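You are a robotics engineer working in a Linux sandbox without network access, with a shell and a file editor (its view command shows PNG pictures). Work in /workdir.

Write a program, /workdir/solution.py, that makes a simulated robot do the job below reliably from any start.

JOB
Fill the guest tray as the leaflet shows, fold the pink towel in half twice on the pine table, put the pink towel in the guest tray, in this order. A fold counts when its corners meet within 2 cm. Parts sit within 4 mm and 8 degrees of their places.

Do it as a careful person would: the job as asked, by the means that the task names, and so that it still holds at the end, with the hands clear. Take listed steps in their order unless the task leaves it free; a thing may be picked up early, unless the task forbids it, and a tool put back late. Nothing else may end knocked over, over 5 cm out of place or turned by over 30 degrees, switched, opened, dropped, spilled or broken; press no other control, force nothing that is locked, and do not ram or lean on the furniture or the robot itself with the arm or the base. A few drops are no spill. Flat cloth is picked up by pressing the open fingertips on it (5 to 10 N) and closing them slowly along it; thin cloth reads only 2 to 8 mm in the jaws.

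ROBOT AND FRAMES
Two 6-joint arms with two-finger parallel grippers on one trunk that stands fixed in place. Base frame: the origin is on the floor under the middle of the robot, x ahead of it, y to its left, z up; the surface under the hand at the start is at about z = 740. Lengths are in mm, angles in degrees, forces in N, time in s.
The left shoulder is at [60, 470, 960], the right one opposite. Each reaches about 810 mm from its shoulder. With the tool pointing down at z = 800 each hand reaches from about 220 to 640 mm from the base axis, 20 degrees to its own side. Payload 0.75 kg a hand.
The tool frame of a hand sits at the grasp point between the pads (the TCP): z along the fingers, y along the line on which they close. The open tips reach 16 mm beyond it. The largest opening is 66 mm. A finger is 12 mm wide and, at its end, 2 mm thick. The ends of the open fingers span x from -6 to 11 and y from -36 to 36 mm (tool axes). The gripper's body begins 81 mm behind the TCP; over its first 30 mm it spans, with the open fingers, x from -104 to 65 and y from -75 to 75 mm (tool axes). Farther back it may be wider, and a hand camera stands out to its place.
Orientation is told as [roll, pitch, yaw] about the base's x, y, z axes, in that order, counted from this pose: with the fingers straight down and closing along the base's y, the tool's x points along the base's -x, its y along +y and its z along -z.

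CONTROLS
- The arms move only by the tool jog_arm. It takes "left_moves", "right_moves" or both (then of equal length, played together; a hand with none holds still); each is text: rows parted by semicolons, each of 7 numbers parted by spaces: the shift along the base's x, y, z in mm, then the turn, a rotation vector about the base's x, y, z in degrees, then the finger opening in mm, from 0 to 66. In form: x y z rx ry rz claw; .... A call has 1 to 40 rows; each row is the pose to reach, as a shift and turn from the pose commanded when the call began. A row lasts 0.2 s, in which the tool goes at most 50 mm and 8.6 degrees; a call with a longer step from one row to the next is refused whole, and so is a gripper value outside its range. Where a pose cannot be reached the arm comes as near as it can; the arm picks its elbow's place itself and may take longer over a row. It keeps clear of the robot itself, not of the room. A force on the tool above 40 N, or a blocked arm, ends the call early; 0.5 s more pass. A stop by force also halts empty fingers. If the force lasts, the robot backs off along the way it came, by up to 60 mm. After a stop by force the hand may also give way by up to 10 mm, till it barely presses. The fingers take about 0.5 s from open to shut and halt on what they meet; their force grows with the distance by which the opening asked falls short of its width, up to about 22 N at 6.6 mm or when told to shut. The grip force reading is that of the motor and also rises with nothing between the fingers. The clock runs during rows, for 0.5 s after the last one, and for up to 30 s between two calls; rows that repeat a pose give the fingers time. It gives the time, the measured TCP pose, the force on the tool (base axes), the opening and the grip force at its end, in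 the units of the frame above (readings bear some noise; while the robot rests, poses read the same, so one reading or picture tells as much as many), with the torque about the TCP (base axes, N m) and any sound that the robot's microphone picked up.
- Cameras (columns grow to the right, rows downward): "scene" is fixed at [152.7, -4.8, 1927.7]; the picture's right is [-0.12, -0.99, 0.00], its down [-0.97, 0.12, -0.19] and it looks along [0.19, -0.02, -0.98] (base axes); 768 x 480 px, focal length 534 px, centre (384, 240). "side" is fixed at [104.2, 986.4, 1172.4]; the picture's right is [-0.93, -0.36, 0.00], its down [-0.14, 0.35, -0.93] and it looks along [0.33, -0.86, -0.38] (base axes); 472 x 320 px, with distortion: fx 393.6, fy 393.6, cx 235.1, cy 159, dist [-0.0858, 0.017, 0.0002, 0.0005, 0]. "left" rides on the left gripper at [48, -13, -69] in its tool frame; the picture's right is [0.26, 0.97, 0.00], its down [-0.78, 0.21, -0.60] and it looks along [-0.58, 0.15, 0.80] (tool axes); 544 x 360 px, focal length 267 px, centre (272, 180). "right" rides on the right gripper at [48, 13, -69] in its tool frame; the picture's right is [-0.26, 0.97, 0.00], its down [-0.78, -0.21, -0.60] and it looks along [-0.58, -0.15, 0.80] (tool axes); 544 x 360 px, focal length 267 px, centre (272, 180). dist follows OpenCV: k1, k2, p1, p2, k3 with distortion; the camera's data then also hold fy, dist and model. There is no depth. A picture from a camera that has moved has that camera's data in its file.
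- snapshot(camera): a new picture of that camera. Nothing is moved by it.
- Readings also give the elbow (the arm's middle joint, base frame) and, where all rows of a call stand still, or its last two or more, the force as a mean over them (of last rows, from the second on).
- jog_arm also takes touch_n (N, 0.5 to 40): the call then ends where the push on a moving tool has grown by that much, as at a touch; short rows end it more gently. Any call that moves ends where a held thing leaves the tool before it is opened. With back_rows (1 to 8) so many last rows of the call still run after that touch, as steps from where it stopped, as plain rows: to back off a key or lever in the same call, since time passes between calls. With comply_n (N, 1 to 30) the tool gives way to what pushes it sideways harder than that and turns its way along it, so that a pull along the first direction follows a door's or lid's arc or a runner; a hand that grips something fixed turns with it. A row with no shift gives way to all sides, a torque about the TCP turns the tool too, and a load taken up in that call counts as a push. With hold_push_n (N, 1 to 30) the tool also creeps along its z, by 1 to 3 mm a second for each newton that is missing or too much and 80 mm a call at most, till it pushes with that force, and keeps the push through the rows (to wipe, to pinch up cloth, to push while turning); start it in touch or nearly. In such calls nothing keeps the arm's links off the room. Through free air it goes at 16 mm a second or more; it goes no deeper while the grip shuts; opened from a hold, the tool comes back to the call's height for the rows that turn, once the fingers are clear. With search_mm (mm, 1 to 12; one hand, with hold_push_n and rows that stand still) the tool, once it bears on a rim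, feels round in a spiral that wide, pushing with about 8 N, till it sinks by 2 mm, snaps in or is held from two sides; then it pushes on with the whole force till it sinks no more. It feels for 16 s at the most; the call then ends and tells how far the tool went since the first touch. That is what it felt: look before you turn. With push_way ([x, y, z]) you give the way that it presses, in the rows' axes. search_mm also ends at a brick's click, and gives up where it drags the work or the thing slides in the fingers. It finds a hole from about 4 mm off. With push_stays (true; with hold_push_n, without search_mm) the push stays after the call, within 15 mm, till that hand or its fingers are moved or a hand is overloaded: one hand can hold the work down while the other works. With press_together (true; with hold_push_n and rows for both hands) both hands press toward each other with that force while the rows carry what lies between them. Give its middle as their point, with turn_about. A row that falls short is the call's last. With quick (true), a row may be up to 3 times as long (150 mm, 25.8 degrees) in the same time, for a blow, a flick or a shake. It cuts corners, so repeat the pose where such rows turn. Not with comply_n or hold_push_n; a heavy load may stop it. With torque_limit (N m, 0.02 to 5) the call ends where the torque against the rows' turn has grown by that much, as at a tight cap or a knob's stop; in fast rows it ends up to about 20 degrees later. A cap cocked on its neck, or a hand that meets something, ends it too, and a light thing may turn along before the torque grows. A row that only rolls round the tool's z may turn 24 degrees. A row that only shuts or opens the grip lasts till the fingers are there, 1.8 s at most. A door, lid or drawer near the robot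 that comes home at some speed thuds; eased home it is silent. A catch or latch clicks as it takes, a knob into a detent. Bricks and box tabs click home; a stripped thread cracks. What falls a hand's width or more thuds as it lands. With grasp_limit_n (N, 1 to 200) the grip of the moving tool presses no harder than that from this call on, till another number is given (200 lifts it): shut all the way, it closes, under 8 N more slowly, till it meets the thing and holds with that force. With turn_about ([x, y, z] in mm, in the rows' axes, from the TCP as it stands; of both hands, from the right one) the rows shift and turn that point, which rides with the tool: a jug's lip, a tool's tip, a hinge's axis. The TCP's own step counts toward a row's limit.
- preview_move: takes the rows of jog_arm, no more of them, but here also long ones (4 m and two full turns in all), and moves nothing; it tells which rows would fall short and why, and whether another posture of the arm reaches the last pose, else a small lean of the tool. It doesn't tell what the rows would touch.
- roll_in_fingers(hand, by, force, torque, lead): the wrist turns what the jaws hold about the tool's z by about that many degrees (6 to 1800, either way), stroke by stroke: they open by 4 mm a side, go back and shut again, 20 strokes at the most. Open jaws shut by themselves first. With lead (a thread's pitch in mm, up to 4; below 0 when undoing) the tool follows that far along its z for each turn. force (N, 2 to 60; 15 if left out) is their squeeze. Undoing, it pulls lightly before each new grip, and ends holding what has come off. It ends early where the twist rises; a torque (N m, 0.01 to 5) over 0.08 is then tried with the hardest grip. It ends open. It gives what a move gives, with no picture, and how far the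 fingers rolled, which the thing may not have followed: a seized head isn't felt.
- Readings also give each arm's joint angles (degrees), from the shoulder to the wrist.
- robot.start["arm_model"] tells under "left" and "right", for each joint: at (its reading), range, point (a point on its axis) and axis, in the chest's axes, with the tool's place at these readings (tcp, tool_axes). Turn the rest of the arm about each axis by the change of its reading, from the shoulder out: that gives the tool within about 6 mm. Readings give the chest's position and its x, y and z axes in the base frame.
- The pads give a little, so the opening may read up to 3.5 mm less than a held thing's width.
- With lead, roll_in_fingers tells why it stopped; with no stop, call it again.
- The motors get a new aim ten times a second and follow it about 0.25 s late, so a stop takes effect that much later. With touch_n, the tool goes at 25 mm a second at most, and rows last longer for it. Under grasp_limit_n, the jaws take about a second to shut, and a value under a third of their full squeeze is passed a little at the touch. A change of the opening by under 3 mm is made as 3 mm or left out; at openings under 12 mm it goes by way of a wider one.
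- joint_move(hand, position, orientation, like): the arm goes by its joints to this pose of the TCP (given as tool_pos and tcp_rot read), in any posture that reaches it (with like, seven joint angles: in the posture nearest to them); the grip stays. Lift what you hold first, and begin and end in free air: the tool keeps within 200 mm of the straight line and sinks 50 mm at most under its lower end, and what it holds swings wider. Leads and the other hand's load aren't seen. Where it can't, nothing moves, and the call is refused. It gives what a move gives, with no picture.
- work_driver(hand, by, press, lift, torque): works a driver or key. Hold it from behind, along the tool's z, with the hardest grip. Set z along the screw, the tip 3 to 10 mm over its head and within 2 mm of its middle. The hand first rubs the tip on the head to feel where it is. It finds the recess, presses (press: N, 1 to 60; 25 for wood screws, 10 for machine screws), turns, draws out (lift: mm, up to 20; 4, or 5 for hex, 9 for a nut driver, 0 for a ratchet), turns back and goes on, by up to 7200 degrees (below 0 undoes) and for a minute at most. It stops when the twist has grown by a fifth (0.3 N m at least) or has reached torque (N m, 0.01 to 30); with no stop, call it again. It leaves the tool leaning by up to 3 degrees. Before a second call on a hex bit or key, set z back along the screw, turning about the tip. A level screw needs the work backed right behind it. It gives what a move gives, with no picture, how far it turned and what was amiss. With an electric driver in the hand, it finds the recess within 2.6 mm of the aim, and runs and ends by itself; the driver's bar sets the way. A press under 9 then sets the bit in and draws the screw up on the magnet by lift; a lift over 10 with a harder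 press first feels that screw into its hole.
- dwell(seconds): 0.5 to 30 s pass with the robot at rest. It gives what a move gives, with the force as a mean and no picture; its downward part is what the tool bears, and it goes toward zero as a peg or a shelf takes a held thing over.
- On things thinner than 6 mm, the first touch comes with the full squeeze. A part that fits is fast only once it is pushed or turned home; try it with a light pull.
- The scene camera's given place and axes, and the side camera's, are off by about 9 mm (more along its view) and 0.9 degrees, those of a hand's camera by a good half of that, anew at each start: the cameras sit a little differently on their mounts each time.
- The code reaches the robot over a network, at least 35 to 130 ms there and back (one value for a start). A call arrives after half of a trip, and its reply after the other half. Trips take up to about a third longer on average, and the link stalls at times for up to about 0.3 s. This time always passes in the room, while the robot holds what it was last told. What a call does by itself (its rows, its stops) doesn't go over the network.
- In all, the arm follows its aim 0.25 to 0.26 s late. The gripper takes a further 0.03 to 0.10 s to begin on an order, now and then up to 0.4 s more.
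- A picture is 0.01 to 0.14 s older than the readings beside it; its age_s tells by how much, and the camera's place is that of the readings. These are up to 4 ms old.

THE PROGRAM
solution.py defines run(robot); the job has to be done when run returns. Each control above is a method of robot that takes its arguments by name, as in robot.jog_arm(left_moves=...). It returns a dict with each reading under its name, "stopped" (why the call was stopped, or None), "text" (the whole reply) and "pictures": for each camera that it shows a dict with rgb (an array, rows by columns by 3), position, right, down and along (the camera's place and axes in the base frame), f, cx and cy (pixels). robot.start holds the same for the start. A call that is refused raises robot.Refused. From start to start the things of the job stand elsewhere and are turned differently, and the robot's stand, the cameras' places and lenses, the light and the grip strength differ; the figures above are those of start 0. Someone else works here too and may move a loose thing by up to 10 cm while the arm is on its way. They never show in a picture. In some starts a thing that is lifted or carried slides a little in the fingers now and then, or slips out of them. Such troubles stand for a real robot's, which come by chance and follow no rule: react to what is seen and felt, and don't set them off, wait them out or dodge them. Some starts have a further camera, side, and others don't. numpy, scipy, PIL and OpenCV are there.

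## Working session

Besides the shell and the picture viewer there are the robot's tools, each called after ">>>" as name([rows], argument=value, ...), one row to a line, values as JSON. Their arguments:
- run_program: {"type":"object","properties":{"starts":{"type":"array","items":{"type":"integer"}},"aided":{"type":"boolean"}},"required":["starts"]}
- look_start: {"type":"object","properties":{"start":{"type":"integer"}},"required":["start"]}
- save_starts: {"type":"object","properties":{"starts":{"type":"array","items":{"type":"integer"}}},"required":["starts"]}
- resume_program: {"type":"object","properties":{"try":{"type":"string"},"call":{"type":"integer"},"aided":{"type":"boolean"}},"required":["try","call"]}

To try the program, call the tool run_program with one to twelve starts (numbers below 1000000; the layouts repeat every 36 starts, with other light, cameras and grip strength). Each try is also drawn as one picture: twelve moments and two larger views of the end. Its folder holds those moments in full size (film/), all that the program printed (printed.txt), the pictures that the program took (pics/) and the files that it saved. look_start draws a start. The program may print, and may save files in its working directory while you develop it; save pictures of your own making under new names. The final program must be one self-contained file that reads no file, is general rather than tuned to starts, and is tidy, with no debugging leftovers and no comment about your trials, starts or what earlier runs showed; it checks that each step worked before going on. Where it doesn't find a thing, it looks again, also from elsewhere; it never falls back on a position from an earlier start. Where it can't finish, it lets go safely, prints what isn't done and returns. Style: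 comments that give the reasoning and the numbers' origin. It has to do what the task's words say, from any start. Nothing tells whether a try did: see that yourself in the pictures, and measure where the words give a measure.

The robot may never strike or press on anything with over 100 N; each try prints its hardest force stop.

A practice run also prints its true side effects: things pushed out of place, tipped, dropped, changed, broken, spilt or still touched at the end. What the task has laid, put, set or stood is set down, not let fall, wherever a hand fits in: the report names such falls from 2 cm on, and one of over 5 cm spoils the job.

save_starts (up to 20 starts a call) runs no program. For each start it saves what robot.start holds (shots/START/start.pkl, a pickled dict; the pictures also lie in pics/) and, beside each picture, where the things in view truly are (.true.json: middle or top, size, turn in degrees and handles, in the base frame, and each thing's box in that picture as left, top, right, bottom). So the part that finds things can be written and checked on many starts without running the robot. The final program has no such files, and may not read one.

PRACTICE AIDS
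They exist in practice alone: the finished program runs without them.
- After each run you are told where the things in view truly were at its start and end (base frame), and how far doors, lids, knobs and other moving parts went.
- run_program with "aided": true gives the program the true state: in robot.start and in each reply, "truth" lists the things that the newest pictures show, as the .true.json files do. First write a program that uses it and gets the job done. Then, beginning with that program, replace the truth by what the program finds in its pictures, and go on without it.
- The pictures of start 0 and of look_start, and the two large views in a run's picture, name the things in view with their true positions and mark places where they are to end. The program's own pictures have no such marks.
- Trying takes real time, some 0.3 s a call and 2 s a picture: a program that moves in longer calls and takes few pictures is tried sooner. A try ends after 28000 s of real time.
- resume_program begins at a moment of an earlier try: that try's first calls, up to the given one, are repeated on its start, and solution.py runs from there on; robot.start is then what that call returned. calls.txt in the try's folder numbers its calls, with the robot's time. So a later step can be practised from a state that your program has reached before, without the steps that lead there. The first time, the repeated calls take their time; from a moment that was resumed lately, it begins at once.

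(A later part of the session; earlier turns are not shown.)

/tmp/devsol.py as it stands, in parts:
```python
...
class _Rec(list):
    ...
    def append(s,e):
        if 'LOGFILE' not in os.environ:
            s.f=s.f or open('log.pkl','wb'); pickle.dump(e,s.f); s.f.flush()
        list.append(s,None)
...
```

>>> run_program(starts=[360,363,366,369,371,374,377,380,387,390,393,395])

```text
start 360: the program ran to its end; ended at 2698 s after 1339 calls; force stops 0; side effects: none; picture: runs/097_start360/film.png
truly, at the start (base frame, mm): soap dish middle [553.0, 412.0, 750.0], turned -57.0 degrees; guest soap middle [324.0, 491.0, 752.0], turned -140.0 degrees; tumbler middle [402.0, 358.0, 784.0], turned -111.0 degrees; guest lotion middle [524.0, 261.0, 780.0], turned 113.0 degrees; guest shampoo middle [289.0, 252.0, 780.0], turned 27.0 degrees; pink towel middle [425.0, 7.0, 761.0], its own corners [[326.0, -53.0, 743.0], [418.0, -70.0, 750.0], [562.0, -88.0, 743.0], [343.0, -20.0, 802.0]], 28% lying open; pine table top [565.0, -50.0, 740.0], turned -90.0 degrees; guest tray top [395.0, -288.0, 745.0], turned -90.0 degrees; guest tray middle [395.0, -335.0, 752.0], turned -90.0 degrees
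truly, at the end (base frame, mm): soap dish middle [316.0, -430.0, 755.0], turned 90.0 degrees; guest soap middle [317.0, -430.0, 761.0], turned 90.0 degrees; tumbler middle [487.0, -428.0, 789.0], turned 143.0 degrees; guest lotion middle [407.0, -408.0, 784.0], turned 82.0 degrees; guest shampoo middle [407.0, -450.0, 784.0], turned -49.0 degrees; pink towel middle [403.0, -275.0, 759.0], its own corners [[290.0, -229.0, 760.0], [298.0, -219.0, 770.0], [295.0, -224.0, 748.0], [288.0, -225.0, 754.0]], 25% lying open; pine table top [565.0, -50.0, 740.0], turned -90.0 degrees; guest tray top [396.0, -286.0, 745.0], turned -90.0 degrees; guest tray middle [395.0, -333.0, 752.0], turned -90.0 degrees
Going on with the towel: its corners lie 21 mm apart.
Going on with the towel: stopped in row 17 (left hand): the held thing left the tool; the commanded pose is now the measured one.
Going on with the towel: its corners lie 23 mm apart.
Going on with the towel: no two opposite corners of the towel were found.
Going on with the towel: a corner is turned back.
Going on with the towel: its corners lie 25 mm apart.
Going on with the towel: no two opposite corners of the towel were found.
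Going on with the towel: its corners lie 30 mm apart.
Going on with the towel: its corners lie 24 mm apart.
Going on with the towel: no two opposite corners of the towel were found.
Going on with the towel: its corners lie 25 mm apart.
Going on with the towel: the left hand has lost the towel.
Going on with the towel: no two opposite corners of the towel were found.
Done: the tray is filled, and the folded towel lies in it.

start 363: the program ran to its end; ended at 898 s after 553 calls; force stops 0; side effects: none; picture: runs/097_start363/film.png
truly, at the start (base frame, mm): soap dish middle [626.0, 257.0, 750.0], turned 169.0 degrees; guest soap middle [342.0, 129.0, 752.0], turned 140.0 degrees; tumbler middle [400.0, 285.0, 784.0], turned -171.0 degrees; guest lotion middle [578.0, 171.0, 780.0], turned 19.0 degrees; guest shampoo middle [442.0, 390.0, 780.0], turned 36.0 degrees; pink towel middle [508.0, -75.0, 761.0], its own corners [[404.0, -126.0, 743.0], [497.0, -150.0, 748.0], [650.0, -168.0, 743.0], [432.0, -102.0, 803.0]], 28% lying open; pine table top [615.0, -150.0, 740.0], turned -90.0 degrees; guest tray top [445.0, -388.0, 745.0], turned -90.0 degrees; guest tray middle [445.0, -435.0, 752.0], turned -90.0 degrees
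truly, at the end (base frame, mm): soap dish middle [368.0, -531.0, 755.0], turned 90.0 degrees; guest soap middle [368.0, -533.0, 761.0], turned 91.0 degrees; tumbler middle [534.0, -531.0, 790.0], turned 79.0 degrees; guest lotion middle [459.0, -510.0, 784.0], turned 37.0 degrees; guest shampoo middle [455.0, -552.0, 784.0], turned -54.0 degrees; pink towel middle [452.0, -383.0, 757.0], its own corners [[348.0, -324.0, 748.0], [342.0, -322.0, 754.0], [340.0, -329.0, 760.0], [347.0, -324.0, 767.0]], 26% lying open; pine table top [615.0, -150.0, 740.0], turned -90.0 degrees; guest tray top [445.0, -388.0, 745.0], turned -90.0 degrees; guest tray middle [445.0, -435.0, 752.0], turned -90.0 degrees
Going on with the tray: the soap dish is not where it was.
Going on with the towel: its layers did not come evenly between the fingers.
Done: the tray is filled, and the folded towel lies in it.

start 366: the program ran to its end; ended at 694 s after 458 calls; force stops 0; side effects: none; picture: runs/097_start366/film.png
truly, at the start (base frame, mm): soap dish middle [654.0, 171.0, 750.0], turned -135.0 degrees; guest soap middle [427.0, 270.0, 752.0], turned 16.0 degrees; tumbler middle [703.0, 428.0, 784.0], turned -175.0 degrees; guest lotion middle [391.0, 538.0, 780.0], turned 104.0 degrees; guest shampoo middle [459.0, 412.0, 780.0], turned 170.0 degrees; pink towel middle [422.0, 75.0, 761.0], its own corners [[304.0, 38.0, 743.0], [414.0, -2.0, 743.0], [576.0, -14.0, 747.0], [328.0, 52.0, 785.0]], 28% lying open; pine table top [565.0, 0.0, 740.0], turned -90.0 degrees; guest tray top [395.0, -238.0, 745.0], turned -90.0 degrees; guest tray middle [395.0, -285.0, 752.0], turned -90.0 degrees
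truly, at the end (base frame, mm): soap dish middle [316.0, -381.0, 755.0], turned -90.0 degrees; guest soap middle [315.0, -381.0, 761.0], turned -86.0 degrees; tumbler middle [485.0, -380.0, 789.0], turned 120.0 degrees; guest lotion middle [407.0, -361.0, 784.0], turned 33.0 degrees; guest shampoo middle [407.0, -401.0, 784.0], turned 61.0 degrees; pink towel middle [392.0, -229.0, 760.0], its own corners [[279.0, -160.0, 759.0], [273.0, -157.0, 755.0], [278.0, -174.0, 748.0], [466.0, -152.0, 757.0]], 27% lying open; pine table top [565.0, 0.0, 740.0], turned -90.0 degrees; guest tray top [395.0, -238.0, 745.0], turned -90.0 degrees
Going on with the tray: the fingers missed the soap dish.
Done: the tray is filled, and the folded towel lies in it.

start 369: the program ran to its end; ended at 2438 s after 1188 calls; force stops 0; side effects: none; picture: runs/097_start369/film.png
truly, at the start (base frame, mm): soap dish middle [343.0, 332.0, 750.0], turned 120.0 degrees; guest soap middle [460.0, 273.0, 752.0], turned 13.0 degrees; tumbler middle [580.0, 172.0, 784.0], turned 54.0 degrees; guest lotion middle [520.0, 100.0, 780.0], turned 3.0 degrees; guest shampoo middle [354.0, 156.0, 780.0], turned 180.0 degrees; pink towel middle [494.0, -70.0, 761.0], its own corners [[411.0, -148.0, 743.0], [507.0, -143.0, 747.0], [657.0, -103.0, 744.0], [426.0, -133.0, 801.0]], 27% lying open; pine table top [615.0, -100.0, 740.0], turned -90.0 degrees; guest tray top [445.0, -338.0, 745.0], turned -90.0 degrees
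truly, at the end (base frame, mm): soap dish middle [366.0, -481.0, 755.0], turned -90.0 degrees; guest soap middle [364.0, -482.0, 761.0], turned -91.0 degrees; tumbler middle [534.0, -481.0, 789.0], turned -76.0 degrees; guest lotion middle [456.0, -461.0, 784.0], turned 17.0 degrees; guest shampoo middle [457.0, -502.0, 784.0], turned 130.0 degrees; pink towel middle [444.0, -332.0, 757.0], its own corners [[339.0, -266.0, 753.0], [346.0, -266.0, 748.0], [346.0, -269.0, 768.0], [340.0, -267.0, 759.0]], 26% lying open; pine table top [615.0, -100.0, 740.0], turned -90.0 degrees; guest tray top [445.0, -338.0, 745.0], turned -90.0 degrees; guest tray middle [445.0, -385.0, 752.0], turned -90.0 degrees
Going on with the towel: its layers did not come evenly between the fingers.
Going on with the towel: its corners lie 28 mm apart.
Going on with the towel: its corners lie 20 mm apart.
Going on with the towel: no two opposite corners of the towel were found.
Going on with the towel: the towel has not opened.
Going on with the towel: the towel has not opened.
Going on with the towel: the left hand has lost the towel.
Going on with the towel: its corners lie 21 mm apart.
Going on with the towel: a corner of the towel is not where it was.
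Done: the tray is filled, and the folded towel lies in it.

start 371: the program ran to its end; ended at 1066 s after 597 calls; force stops 0; side effects: none; picture: runs/097_start371/film.png
truly, at the start (base frame, mm): soap dish middle [422.0, 241.0, 750.0], turned -94.0 degrees; guest soap middle [464.0, 489.0, 752.0], turned 149.0 degrees; tumbler middle [542.0, 189.0, 784.0], turned -94.0 degrees; guest lotion middle [351.0, 309.0, 780.0], turned 138.0 degrees; guest shampoo middle [559.0, 289.0, 780.0], turned 134.0 degrees; pink towel middle [459.0, -15.0, 762.0], its own corners [[350.0, -48.0, 743.0], [449.0, -90.0, 743.0], [609.0, -107.0, 743.0], [364.0, -36.0, 792.0]], 28% lying open; pine table top [565.0, -50.0, 740.0], turned -90.0 degrees; guest tray top [395.0, -288.0, 745.0], turned -90.0 degrees; guest tray middle [395.0, -335.0, 752.0], turned -90.0 degrees
truly, at the end (base frame, mm): soap dish middle [316.0, -432.0, 755.0], turned 89.0 degrees; guest soap middle [318.0, -433.0, 761.0], turned -91.0 degrees; tumbler middle [486.0, -432.0, 789.0], turned 154.0 degrees; guest lotion middle [409.0, -410.0, 784.0], turned 140.0 degrees; guest shampoo middle [408.0, -453.0, 784.0], turned 19.0 degrees; pink towel middle [401.0, -272.0, 757.0], its own corners [[292.0, -217.0, 753.0], [295.0, -214.0, 748.0], [301.0, -215.0, 770.0], [291.0, -215.0, 759.0]], 26% lying open; pine table top [565.0, -50.0, 740.0], turned -90.0 degrees; guest tray top [395.0, -288.0, 745.0], turned -90.0 degrees; guest tray middle [395.0, -335.0, 752.0], turned -90.0 degrees
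Going on with the towel: no two opposite corners of the towel were found.
Going on with the towel: its corners lie 24 mm apart.
Done: the tray is filled, and the folded towel lies in it.

start 374: the program ran to its end; ended at 702 s after 490 calls; force stops 0; side effects: none; picture: runs/097_start374/film.png
truly, at the start (base frame, mm): soap dish middle [336.0, 212.0, 750.0], turned 73.0 degrees; guest soap middle [424.0, 420.0, 752.0], turned -76.0 degrees; tumbler middle [401.0, 309.0, 784.0], turned -52.0 degrees; guest lotion middle [695.0, 355.0, 780.0], turned 141.0 degrees; guest shampoo middle [540.0, 217.0, 780.0], turned 171.0 degrees; pink towel middle [411.0, 11.0, 759.0], its own corners [[298.0, -9.0, 743.0], [397.0, -64.0, 745.0], [550.0, -92.0, 743.0], [314.0, -15.0, 772.0]], 28% lying open; pine table top [565.0, -50.0, 740.0], turned -90.0 degrees; guest tray top [395.0, -288.0, 745.0], turned -90.0 degrees; guest tray middle [395.0, -335.0, 752.0], turned -90.0 degrees
truly, at the end (base frame, mm): soap dish middle [318.0, -429.0, 755.0], turned -90.0 degrees; guest soap middle [317.0, -428.0, 761.0], turned 90.0 degrees; tumbler middle [486.0, -431.0, 789.0], turned -176.0 degrees; guest lotion middle [406.0, -409.0, 784.0], turned 87.0 degrees; guest shampoo middle [407.0, -453.0, 784.0], turned 60.0 degrees; pink towel middle [388.0, -286.0, 757.0], its own corners [[283.0, -226.0, 768.0], [275.0, -226.0, 763.0], [284.0, -235.0, 753.0], [285.0, -230.0, 748.0]], 27% lying open; pine table top [565.0, -50.0, 740.0], turned -90.0 degrees; guest tray top [395.0, -288.0, 745.0], turned -90.0 degrees; guest tray middle [395.0, -335.0, 752.0], turned -90.0 degrees
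Going on with the tray: the soap dish has slipped.
Going on with the tray: the guest soap has been moved.
Done: the tray is filled, and the folded towel lies in it.

start 377: the program ran to its end; ended at 1462 s after 791 calls; force stops 0; side effects: none; picture: runs/097_start377/film.png
truly, at the start (base frame, mm): soap dish middle [345.0, 375.0, 750.0], turned -123.0 degrees; guest soap middle [619.0, 364.0, 752.0], turned 56.0 degrees; tumbler middle [459.0, 219.0, 784.0], turned 71.0 degrees; guest lotion middle [510.0, 147.0, 780.0], turned -8.0 degrees; guest shampoo middle [476.0, 393.0, 780.0], turned -126.0 degrees; pink towel middle [467.0, -37.0, 761.0], its own corners [[353.0, -37.0, 743.0], [431.0, -99.0, 743.0], [594.0, -144.0, 743.0], [367.0, -37.0, 792.0]], 28% lying open; pine table top [615.0, -100.0, 740.0], turned -90.0 degrees; guest tray top [445.0, -338.0, 745.0], turned -90.0 degrees; guest tray middle [445.0, -385.0, 752.0], turned -90.0 degrees
truly, at the end (base frame, mm): soap dish middle [367.0, -482.0, 755.0], turned 90.0 degrees; guest soap middle [367.0, -483.0, 761.0], turned 90.0 degrees; tumbler middle [536.0, -484.0, 789.0], turned -59.0 degrees; guest lotion middle [457.0, -462.0, 784.0], turned -57.0 degrees; guest shampoo middle [458.0, -505.0, 784.0], turned 150.0 degrees; pink towel middle [451.0, -328.0, 757.0], its own corners [[348.0, -272.0, 769.0], [346.0, -265.0, 765.0], [345.0, -265.0, 755.0], [342.0, -269.0, 748.0]], 26% lying open; pine table top [615.0, -100.0, 740.0], turned -90.0 degrees; guest tray top [445.0, -341.0, 745.0], turned -90.0 degrees; guest tray middle [445.0, -388.0, 752.0], turned -90.0 degrees
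Going on with the tray: the soap dish has been moved.
Going on with the towel: the towel has not opened.
Going on with the towel: its corners lie 34 mm apart.
Going on with the towel: it does not lie flat in the tray.
Going on with the towel: the towel had to be fetched.
Going on with the towel: the towel has not opened.
Done: the tray is filled, and the folded towel lies in it.

start 380: the program ran to its end; ended at 2030 s after 1021 calls; force stops 1, the hardest at 40 N; side effects: none; picture: runs/097_start380/film.png
truly, at the start (base frame, mm): soap dish middle [540.0, 261.0, 750.0], turned -103.0 degrees; guest soap middle [346.0, 387.0, 752.0], turned -87.0 degrees; tumbler middle [612.0, 397.0, 784.0], turned 82.0 degrees; guest lotion middle [711.0, 291.0, 780.0], turned -129.0 degrees; guest shampoo middle [528.0, 412.0, 780.0], turned 126.0 degrees; pink towel middle [426.0, 56.0, 761.0], its own corners [[324.0, 9.0, 743.0], [413.0, -20.0, 752.0], [558.0, -41.0, 746.0], [343.0, 44.0, 798.0]], 27% lying open; pine table top [615.0, 0.0, 740.0], turned -90.0 degrees; guest tray top [445.0, -238.0, 745.0], turned -90.0 degrees
truly, at the end (base frame, mm): soap dish middle [366.0, -379.0, 755.0], turned 90.0 degrees; guest soap middle [365.0, -381.0, 761.0], turned -88.0 degrees; tumbler middle [535.0, -379.0, 789.0], turned -25.0 degrees; guest lotion middle [457.0, -360.0, 784.0], turned -127.0 degrees; guest shampoo middle [459.0, -402.0, 784.0], turned -23.0 degrees; pink towel middle [455.0, -221.0, 757.0], its own corners [[345.0, -162.0, 756.0], [348.0, -161.0, 749.0], [357.0, -160.0, 766.0], [345.0, -167.0, 763.0]], 26% lying open; pine table top [615.0, 0.0, 740.0], turned -90.0 degrees; guest tray top [445.0, -238.0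, 745.0], turned -90.0 degrees
Going on with the tray: the guest soap has been moved.
Going on with the towel: no two opposite corners of the towel were found.
Going on with the towel: its corners lie 21 mm apart.
Going on with the towel: stopped in row 10 (right hand): the force on the tool passed its limit at 40 N (the readings are from after the stop); the commanded pose is now the measured one.
Going on with the towel: its corners lie 23 mm apart.
Going on with the towel: the towel had to be fetched.
Going on with the towel: its corners lie 23 mm apart.
Done: the tray is filled, and the folded towel lies in it.

start 387: the program ran to its end; ended at 1407 s after 766 calls; force stops 0; side effects: none; picture: runs/097_start387/film.png
truly, at the start (base frame, mm): soap dish middle [342.0, 275.0, 750.0], turned 43.0 degrees; guest soap middle [552.0, 463.0, 752.0], turned -11.0 degrees; tumbler middle [506.0, 210.0, 784.0], turned -111.0 degrees; guest lotion middle [283.0, 442.0, 780.0], turned -115.0 degrees; guest shampoo middle [476.0, 138.0, 780.0], turned 83.0 degrees; pink towel middle [446.0, 20.0, 761.0], its own corners [[334.0, -13.0, 743.0], [432.0, -53.0, 743.0], [586.0, -88.0, 743.0], [350.0, 9.0, 792.0]], 29% lying open; pine table top [565.0, -50.0, 740.0], turned -90.0 degrees; guest tray top [395.0, -288.0, 745.0], turned -90.0 degrees; guest tray middle [395.0, -335.0, 752.0], turned -90.0 degrees
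truly, at the end (base frame, mm): soap dish middle [318.0, -432.0, 755.0], turned -90.0 degrees; guest soap middle [318.0, -432.0, 761.0], turned 90.0 degrees; tumbler middle [485.0, -431.0, 789.0], turned -143.0 degrees; guest lotion middle [408.0, -410.0, 784.0], turned -141.0 degrees; guest shampoo middle [408.0, -453.0, 784.0], turned 96.0 degrees; pink towel middle [397.0, -273.0, 758.0], its own corners [[293.0, -210.0, 765.0], [284.0, -212.0, 759.0], [295.0, -215.0, 754.0], [295.0, -213.0, 748.0]], 27% lying open; pine table top [565.0, -50.0, 740.0], turned -90.0 degrees; guest tray top [395.0, -288.0, 745.0], turned -90.0 degrees; guest tray middle [395.0, -335.0, 752.0], turned -90.0 degrees
Going on with the tray: the soap dish has been moved.
Going on with the towel: its corners lie 23 mm apart.
Going on with the towel: its corners lie 21 mm apart.
Going on with the towel: its corners lie 20 mm apart.
Done: the tray is filled, and the folded towel lies in it.

start 390: the program ran to its end; ended at 675 s after 456 calls; force stops 0; side effects: none; picture: runs/097_start390/film.png
truly, at the start (base frame, mm): soap dish middle [310.0, 323.0, 750.0], turned 13.0 degrees; guest soap middle [568.0, 314.0, 752.0], turned -67.0 degrees; tumbler middle [431.0, 268.0, 784.0], turned -153.0 degrees; guest lotion middle [455.0, 416.0, 780.0], turned 109.0 degrees; guest shampoo middle [481.0, 147.0, 780.0], turned 124.0 degrees; pink towel middle [455.0, 20.0, 761.0], its own corners [[345.0, 0.0, 743.0], [424.0, -50.0, 747.0], [599.0, -49.0, 749.0], [367.0, 20.0, 807.0]], 26% lying open; pine table top [565.0, -50.0, 740.0], turned -90.0 degrees; guest tray top [395.0, -288.0, 745.0], turned -90.0 degrees; guest tray middle [395.0, -335.0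, 752.0], turned -90.0 degrees
truly, at the end (base frame, mm): soap dish middle [315.0, -432.0, 755.0], turned -90.0 degrees; guest soap middle [314.0, -433.0, 761.0], turned 91.0 degrees; tumbler middle [484.0, -430.0, 789.0], turned -113.0 degrees; guest lotion middle [406.0, -410.0, 784.0], turned 91.0 degrees; guest shampoo middle [407.0, -452.0, 784.0], turned 137.0 degrees; pink towel middle [399.0, -275.0, 757.0], its own corners [[295.0, -227.0, 769.0], [291.0, -226.0, 764.0], [287.0, -219.0, 753.0], [290.0, -215.0, 748.0]], 26% lying open; pine table top [565.0, -50.0, 740.0], turned -90.0 degrees; guest tray top [395.0, -288.0, 745.0], turned -90.0 degrees; guest tray middle [395.0, -335.0, 752.0], turned -90.0 degrees
Going on with the tray: the guest soap has been moved.
Done: the tray is filled, and the folded towel lies in it.

start 393: the program ran to its end; ended at 811 s after 515 calls; force stops 0; side effects: none; picture: runs/097_start393/film.png
truly, at the start (base frame, mm): soap dish middle [404.0, 342.0, 750.0], turned -146.0 degrees; guest soap middle [668.0, 273.0, 752.0], turned -70.0 degrees; tumbler middle [513.0, 388.0, 784.0], turned 21.0 degrees; guest lotion middle [670.0, 358.0, 780.0], turned -163.0 degrees; guest shampoo middle [525.0, 164.0, 780.0], turned 116.0 degrees; pink towel middle [458.0, 51.0, 761.0], its own corners [[368.0, -19.0, 743.0], [472.0, -28.0, 749.0], [612.0, -25.0, 743.0], [384.0, 11.0, 804.0]], 26% lying open; pine table top [615.0, -50.0, 740.0], turned -90.0 degrees; guest tray top [445.0, -288.0, 745.0], turned -90.0 degrees; guest tray middle [445.0, -335.0, 752.0], turned -90.0 degrees
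truly, at the end (base frame, mm): soap dish middle [368.0, -430.0, 755.0], turned 90.0 degrees; guest soap middle [366.0, -431.0, 761.0], turned -92.0 degrees; tumbler middle [534.0, -428.0, 789.0], turned 96.0 degrees; guest lotion middle [456.0, -409.0, 784.0], turned -167.0 degrees; guest shampoo middle [458.0, -451.0, 784.0], turned -17.0 degrees; pink towel middle [436.0, -281.0, 759.0], its own corners [[333.0, -226.0, 770.0], [318.0, -235.0, 757.0], [323.0, -229.0, 753.0], [338.0, -223.0, 748.0]], 26% lying open; pine table top [615.0, -50.0, 740.0], turned -90.0 degrees; guest tray top [445.0, -287.0, 745.0], turned -90.0 degrees
Going on with the tray: the soap dish has slipped.
Going on with the tray: the soap dish has slipped.
Going on with the towel: the towel has not opened.
Done: the tray is filled, and the folded towel lies in it.

start 395: the program ran to its end; ended at 652 s after 437 calls; force stops 0; side effects: none; picture: runs/097_start395/film.png
truly, at the start (base frame, mm): soap dish middle [333.0, 406.0, 750.0], turned 59.0 degrees; guest soap middle [452.0, 367.0, 752.0], turned -121.0 degrees; tumbler middle [546.0, 374.0, 784.0], turned 178.0 degrees; guest lotion middle [399.0, 236.0, 780.0], turned -140.0 degrees; guest shampoo middle [561.0, 265.0, 780.0], turned 128.0 degrees; pink towel middle [476.0, 60.0, 761.0], its own corners [[349.0, 26.0, 743.0], [468.0, -15.0, 743.0], [629.0, -23.0, 745.0], [386.0, 35.0, 778.0]], 28% lying open; pine table top [615.0, 0.0, 740.0], turned -90.0 degrees; guest tray top [445.0, -238.0, 745.0], turned -90.0 degrees
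truly, at the end (base frame, mm): soap dish middle [365.0, -380.0, 755.0], turned 90.0 degrees; guest soap middle [364.0, -380.0, 761.0], turned 89.0 degrees; tumbler middle [531.0, -379.0, 789.0], turned 87.0 degrees; guest lotion middle [453.0, -357.0, 784.0], turned -117.0 degrees; guest shampoo middle [456.0, -400.0, 784.0], turned 37.0 degrees; pink towel middle [443.0, -224.0, 757.0], its own corners [[350.0, -158.0, 768.0], [331.0, -161.0, 760.0], [337.0, -165.0, 753.0], [340.0, -163.0, 748.0]], 26% lying open; pine table top [615.0, 0.0, 740.0], turned -90.0 degrees; guest tray top [444.0, -236.0, 745.0], turned -90.0 degrees
Done: the tray is filled, and the folded towel lies in it.
```

```bash
cd /workdir; ls runs/097_start366; ls runs/097_start366/pics | tail -50 | tr '\n' ' '; tail -5 runs/097_start366/calls.txt; cat runs/097_start366/pics/$(ls runs/097_start366/pics | tail -2 | head -1) | head -c 600; python3 - <<'E'
import glob,cv2,numpy as np
fs=sorted(glob.glob('/workdir/runs/097_start366/pics/*.png'))[-16:]
ims=[]
for f in fs:
    im=cv2.imread(f)
    if 'scene' in f: im=cv2.resize(im[150:400,200:577],(544,360),interpolation=cv2.INTER_CUBIC)
    ims.append(cv2.putText(cv2.resize(im,(435,288)),f.split('/')[-1],(2,14),0,.5,(0,0,255),1))
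cv2.imwrite('/workdir/view/a.png',np.vstack([np.hstack(ims[k:k+4]) for k in range(0,16,4)]))
E
```

```text
calls.txt
film
film.png
pics
printed.txt
solution.py
372_right.json 372_right.png 376_right.json 376_right.png 379_right.json 379_right.png 381_scene.json 381_scene.png 382_scene.json 382_scene.png 391_scene.json 391_scene.png 402_scene.json 402_scene.png 414_scene.json 414_scene.png 431_scene.json 431_scene.png 433_right.json 433_right.png 434_left.json 434_left.png 446_scene.json 446_scene.png 452_scene.json 452_scene.png 454_right.json 454_right.png 455_left.json 455_left.png 460_scene.json 460_scene.png 462_right.json 462_right.png 465_left.json 465_left.png 467_left.json 467_left.png 478_scene.json 478_scene.png 480_right.json 480_right.png 486_right.json 486_right.png 497_scene.json 497_scene.png 499_right.json 499_right.png 501_scene.json 501_scene.png 454 686.8 s snapshot
455 690.6 s jog_arm
456 690.7 s snapshot
457 694.1 s jog_arm
458 694.2 s snapshot
{"position": [789.9, 81.9, 1798.2], "right": [-0.1688, 0.9856, 0.0], "down": [0.9222, 0.158, -0.3529], "along": [-0.3479, -0.0596, -0.9357], "f": 500.8, "cx": 384.0, "cy": 240.0, "age_s": 0.018}
```

View /workdir/view/a.png

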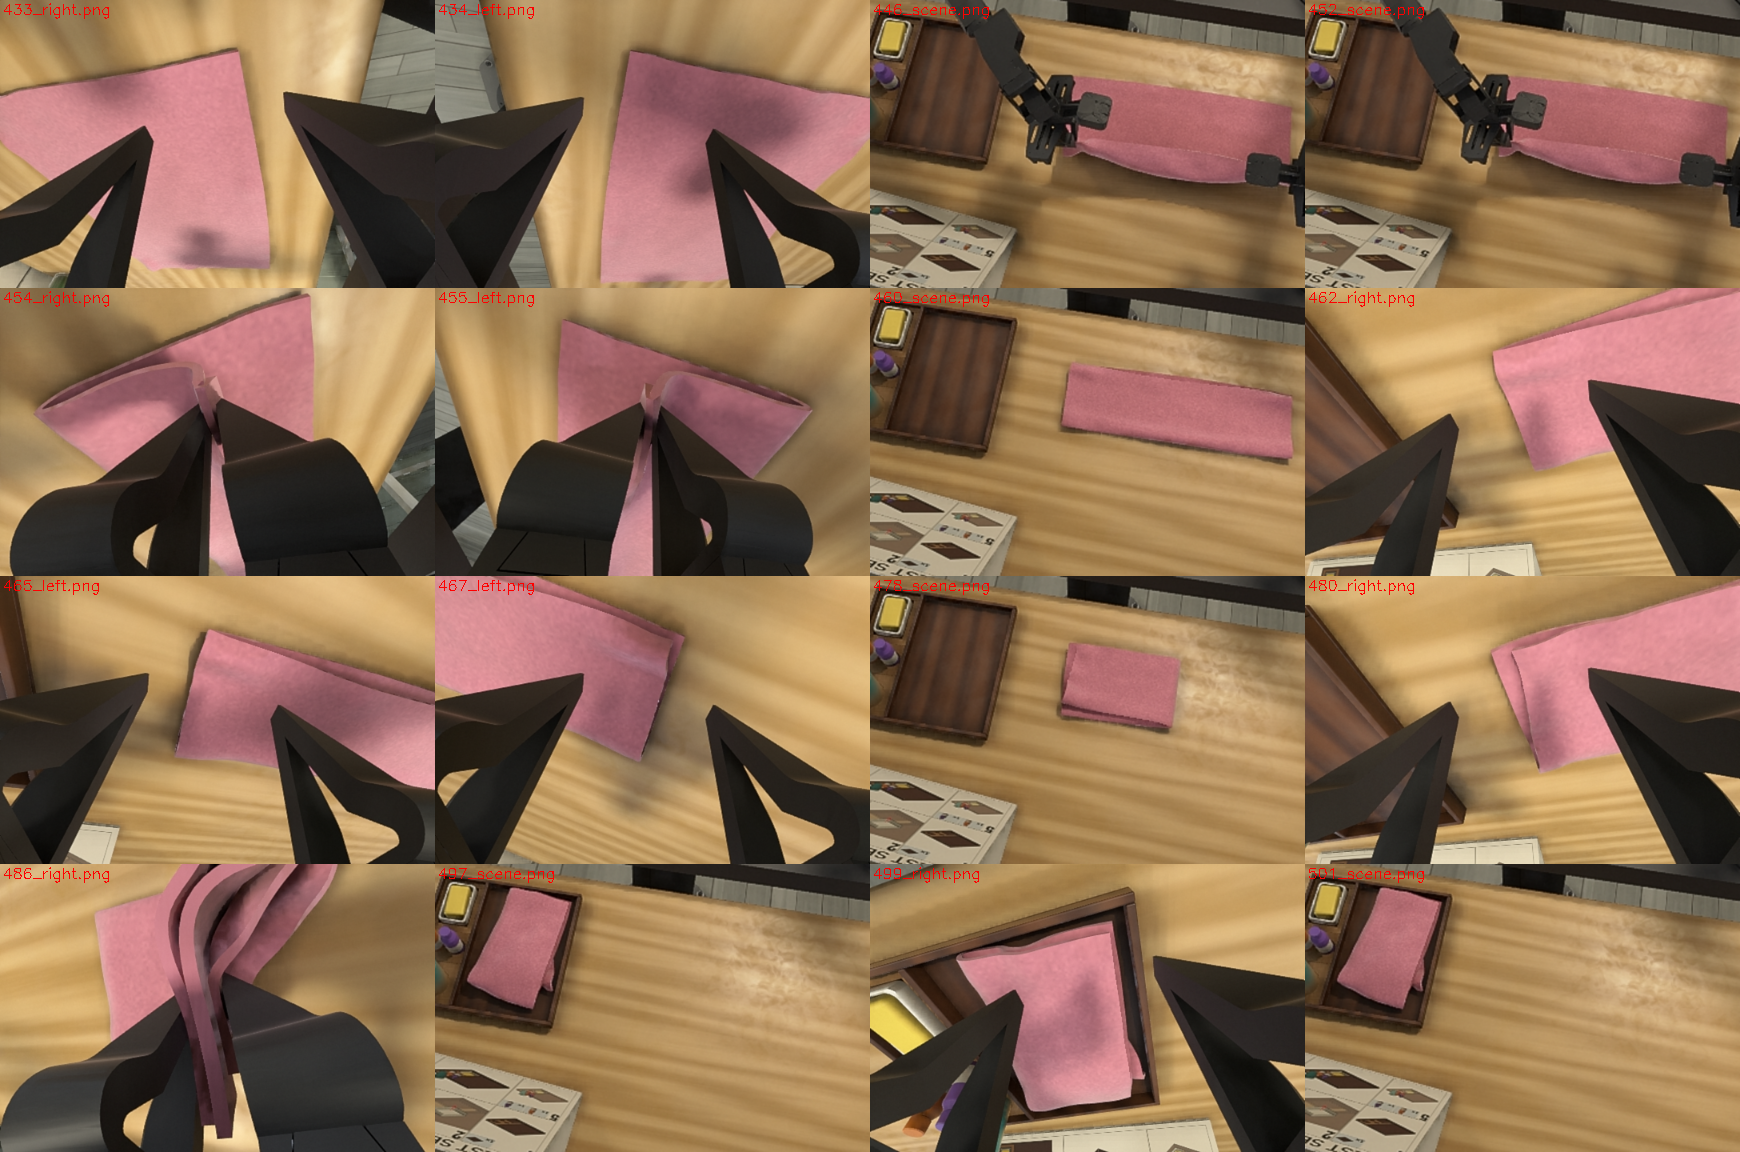

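```bash
cd /workdir; ls src; wc -l src/*.py; grep -n "def " src/70_towel.py
```

```text
10_motion.py
20_shapes.py
30_vision.py
40_table.py
50_parts.py
60_cloth.py
70_towel.py
80_run.py
   363 src/10_motion.py
    76 src/20_shapes.py
   524 src/30_vision.py
   175 src/40_table.py
   485 src/50_parts.py
   172 src/60_cloth.py
   626 src/70_towel.py
    23 src/80_run.py
  2444 total
33:def tips(hand):
37:def over(spot, axes, height, opening=0.0):
43:def leant(axes, inward, lean):
48:def page_pose(edge, inward, row):
56:def page_held(edge, inward, further, higher, lean=HANG_LEAN):
71:    def __init__(self, spot, inward, leans, flip=1, opening=0.0, height=0.0):
75:    def axes(self, way, tilt, lean):
84:    def __init__(self, table):
94:    def home(self):
100:    def strain(self, hand, pose, opening, heights):
110:    def choose(self, hand, *stances):
127:    def plan(self, hand, *stances):
134:    def pinch(self, holds, depth, opening, force=7.0, under=0.0):
155:    def check(self, *hands):
163:    def haul(self, paths, step=28.0):
168:    def release(self, outward, brush=22):
176:    def inspect(self, goals):
190:    def stack(self, hand, corner, axes=DOWN):
194:    def demand(self, corners, within):
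202:    def take_tip(self, hand, shape, ways, under=0.0):
214:    def take_ridge(self, hand):
240:    def fetch(self, shape):
250:    def on_tray(self, shape):
254:    def put_down(self, hand, spot):
260:    def string_out(self):
269:    def take_diagonal(self, shape):
294:    def pair(self, axes, x, height, span):
299:    def haul_pair(self, axes, *legs):
303:    def swing_pair(self, axes, *rows):
308:    def lay_out(self, axes, span, *legs):
318:    def lay_triangles(self, span):
339:    def partner(self, hand):
342:    def spread(self, shape):
358:    def home_corners(self):
364:    def near_edge(hand, corner):
368:    def landing(self, hand, corner):
374:    def first_stances(self, hand, corner):
378:    def first_fold(self, held):
416:    def turn_over(self, hand, goal):
427:    def second_fold(self, corners):
434:        def stances(middle):
456:    def open_end(self):
466:    def take_packet(self):
494:    def turn_down(self, edge, inward):
501:    def lay_packet(self, edge, inward):
517:    def stow(self, shape, corner):
533:    def long_edge(corners):
538:    def measures(shape, corners, length, width):
547:    def check_stowed(self, shape):
559:    def step(self, shape):
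588:    def recover(self):
602:    def find(self):
611:    def work(self):
```

```bash
cd /workdir; cat dev/off.py; ls runs | tail -20; nproc
```

```text
# offline helper: load the dev build and checkpoints
import os,sys,glob,re,types
os.environ['LOGFILE']='/dev/null'
os.system('cd /workdir; cat src/*.py dev/hooks.py dev/show.py > /tmp/devsol.py')
exec(compile(open('/tmp/devsol.py').read(),'/tmp/devsol.py','exec'))
sys.path.insert(0,'/workdir/dev'); from pk import load
class Dummy: Refused=RuntimeError; start={}
def ck(path): return restore(Dummy(),path)
def view_of(F,r):
    h=F.world.cameras[r['cam']].holder
    if h: h.q=r['q'].copy(); h.width=r['width']
    return F.world.take_in(r['cam'],r['pic'])
def tc(r):
    for t in r['truth'] or []:
        if t['name']=='pink towel' and 'own_corners' in t: return np.array(t['own_corners'])
096_start229
096_start232
096_start235
096_start238
096_start241
096_start244
096_start247
096_start250
097_start360
097_start363
097_start366
097_start369
097_start371
097_start374
097_start377
097_start380
097_start387
097_start390
097_start393
097_start395
2
```

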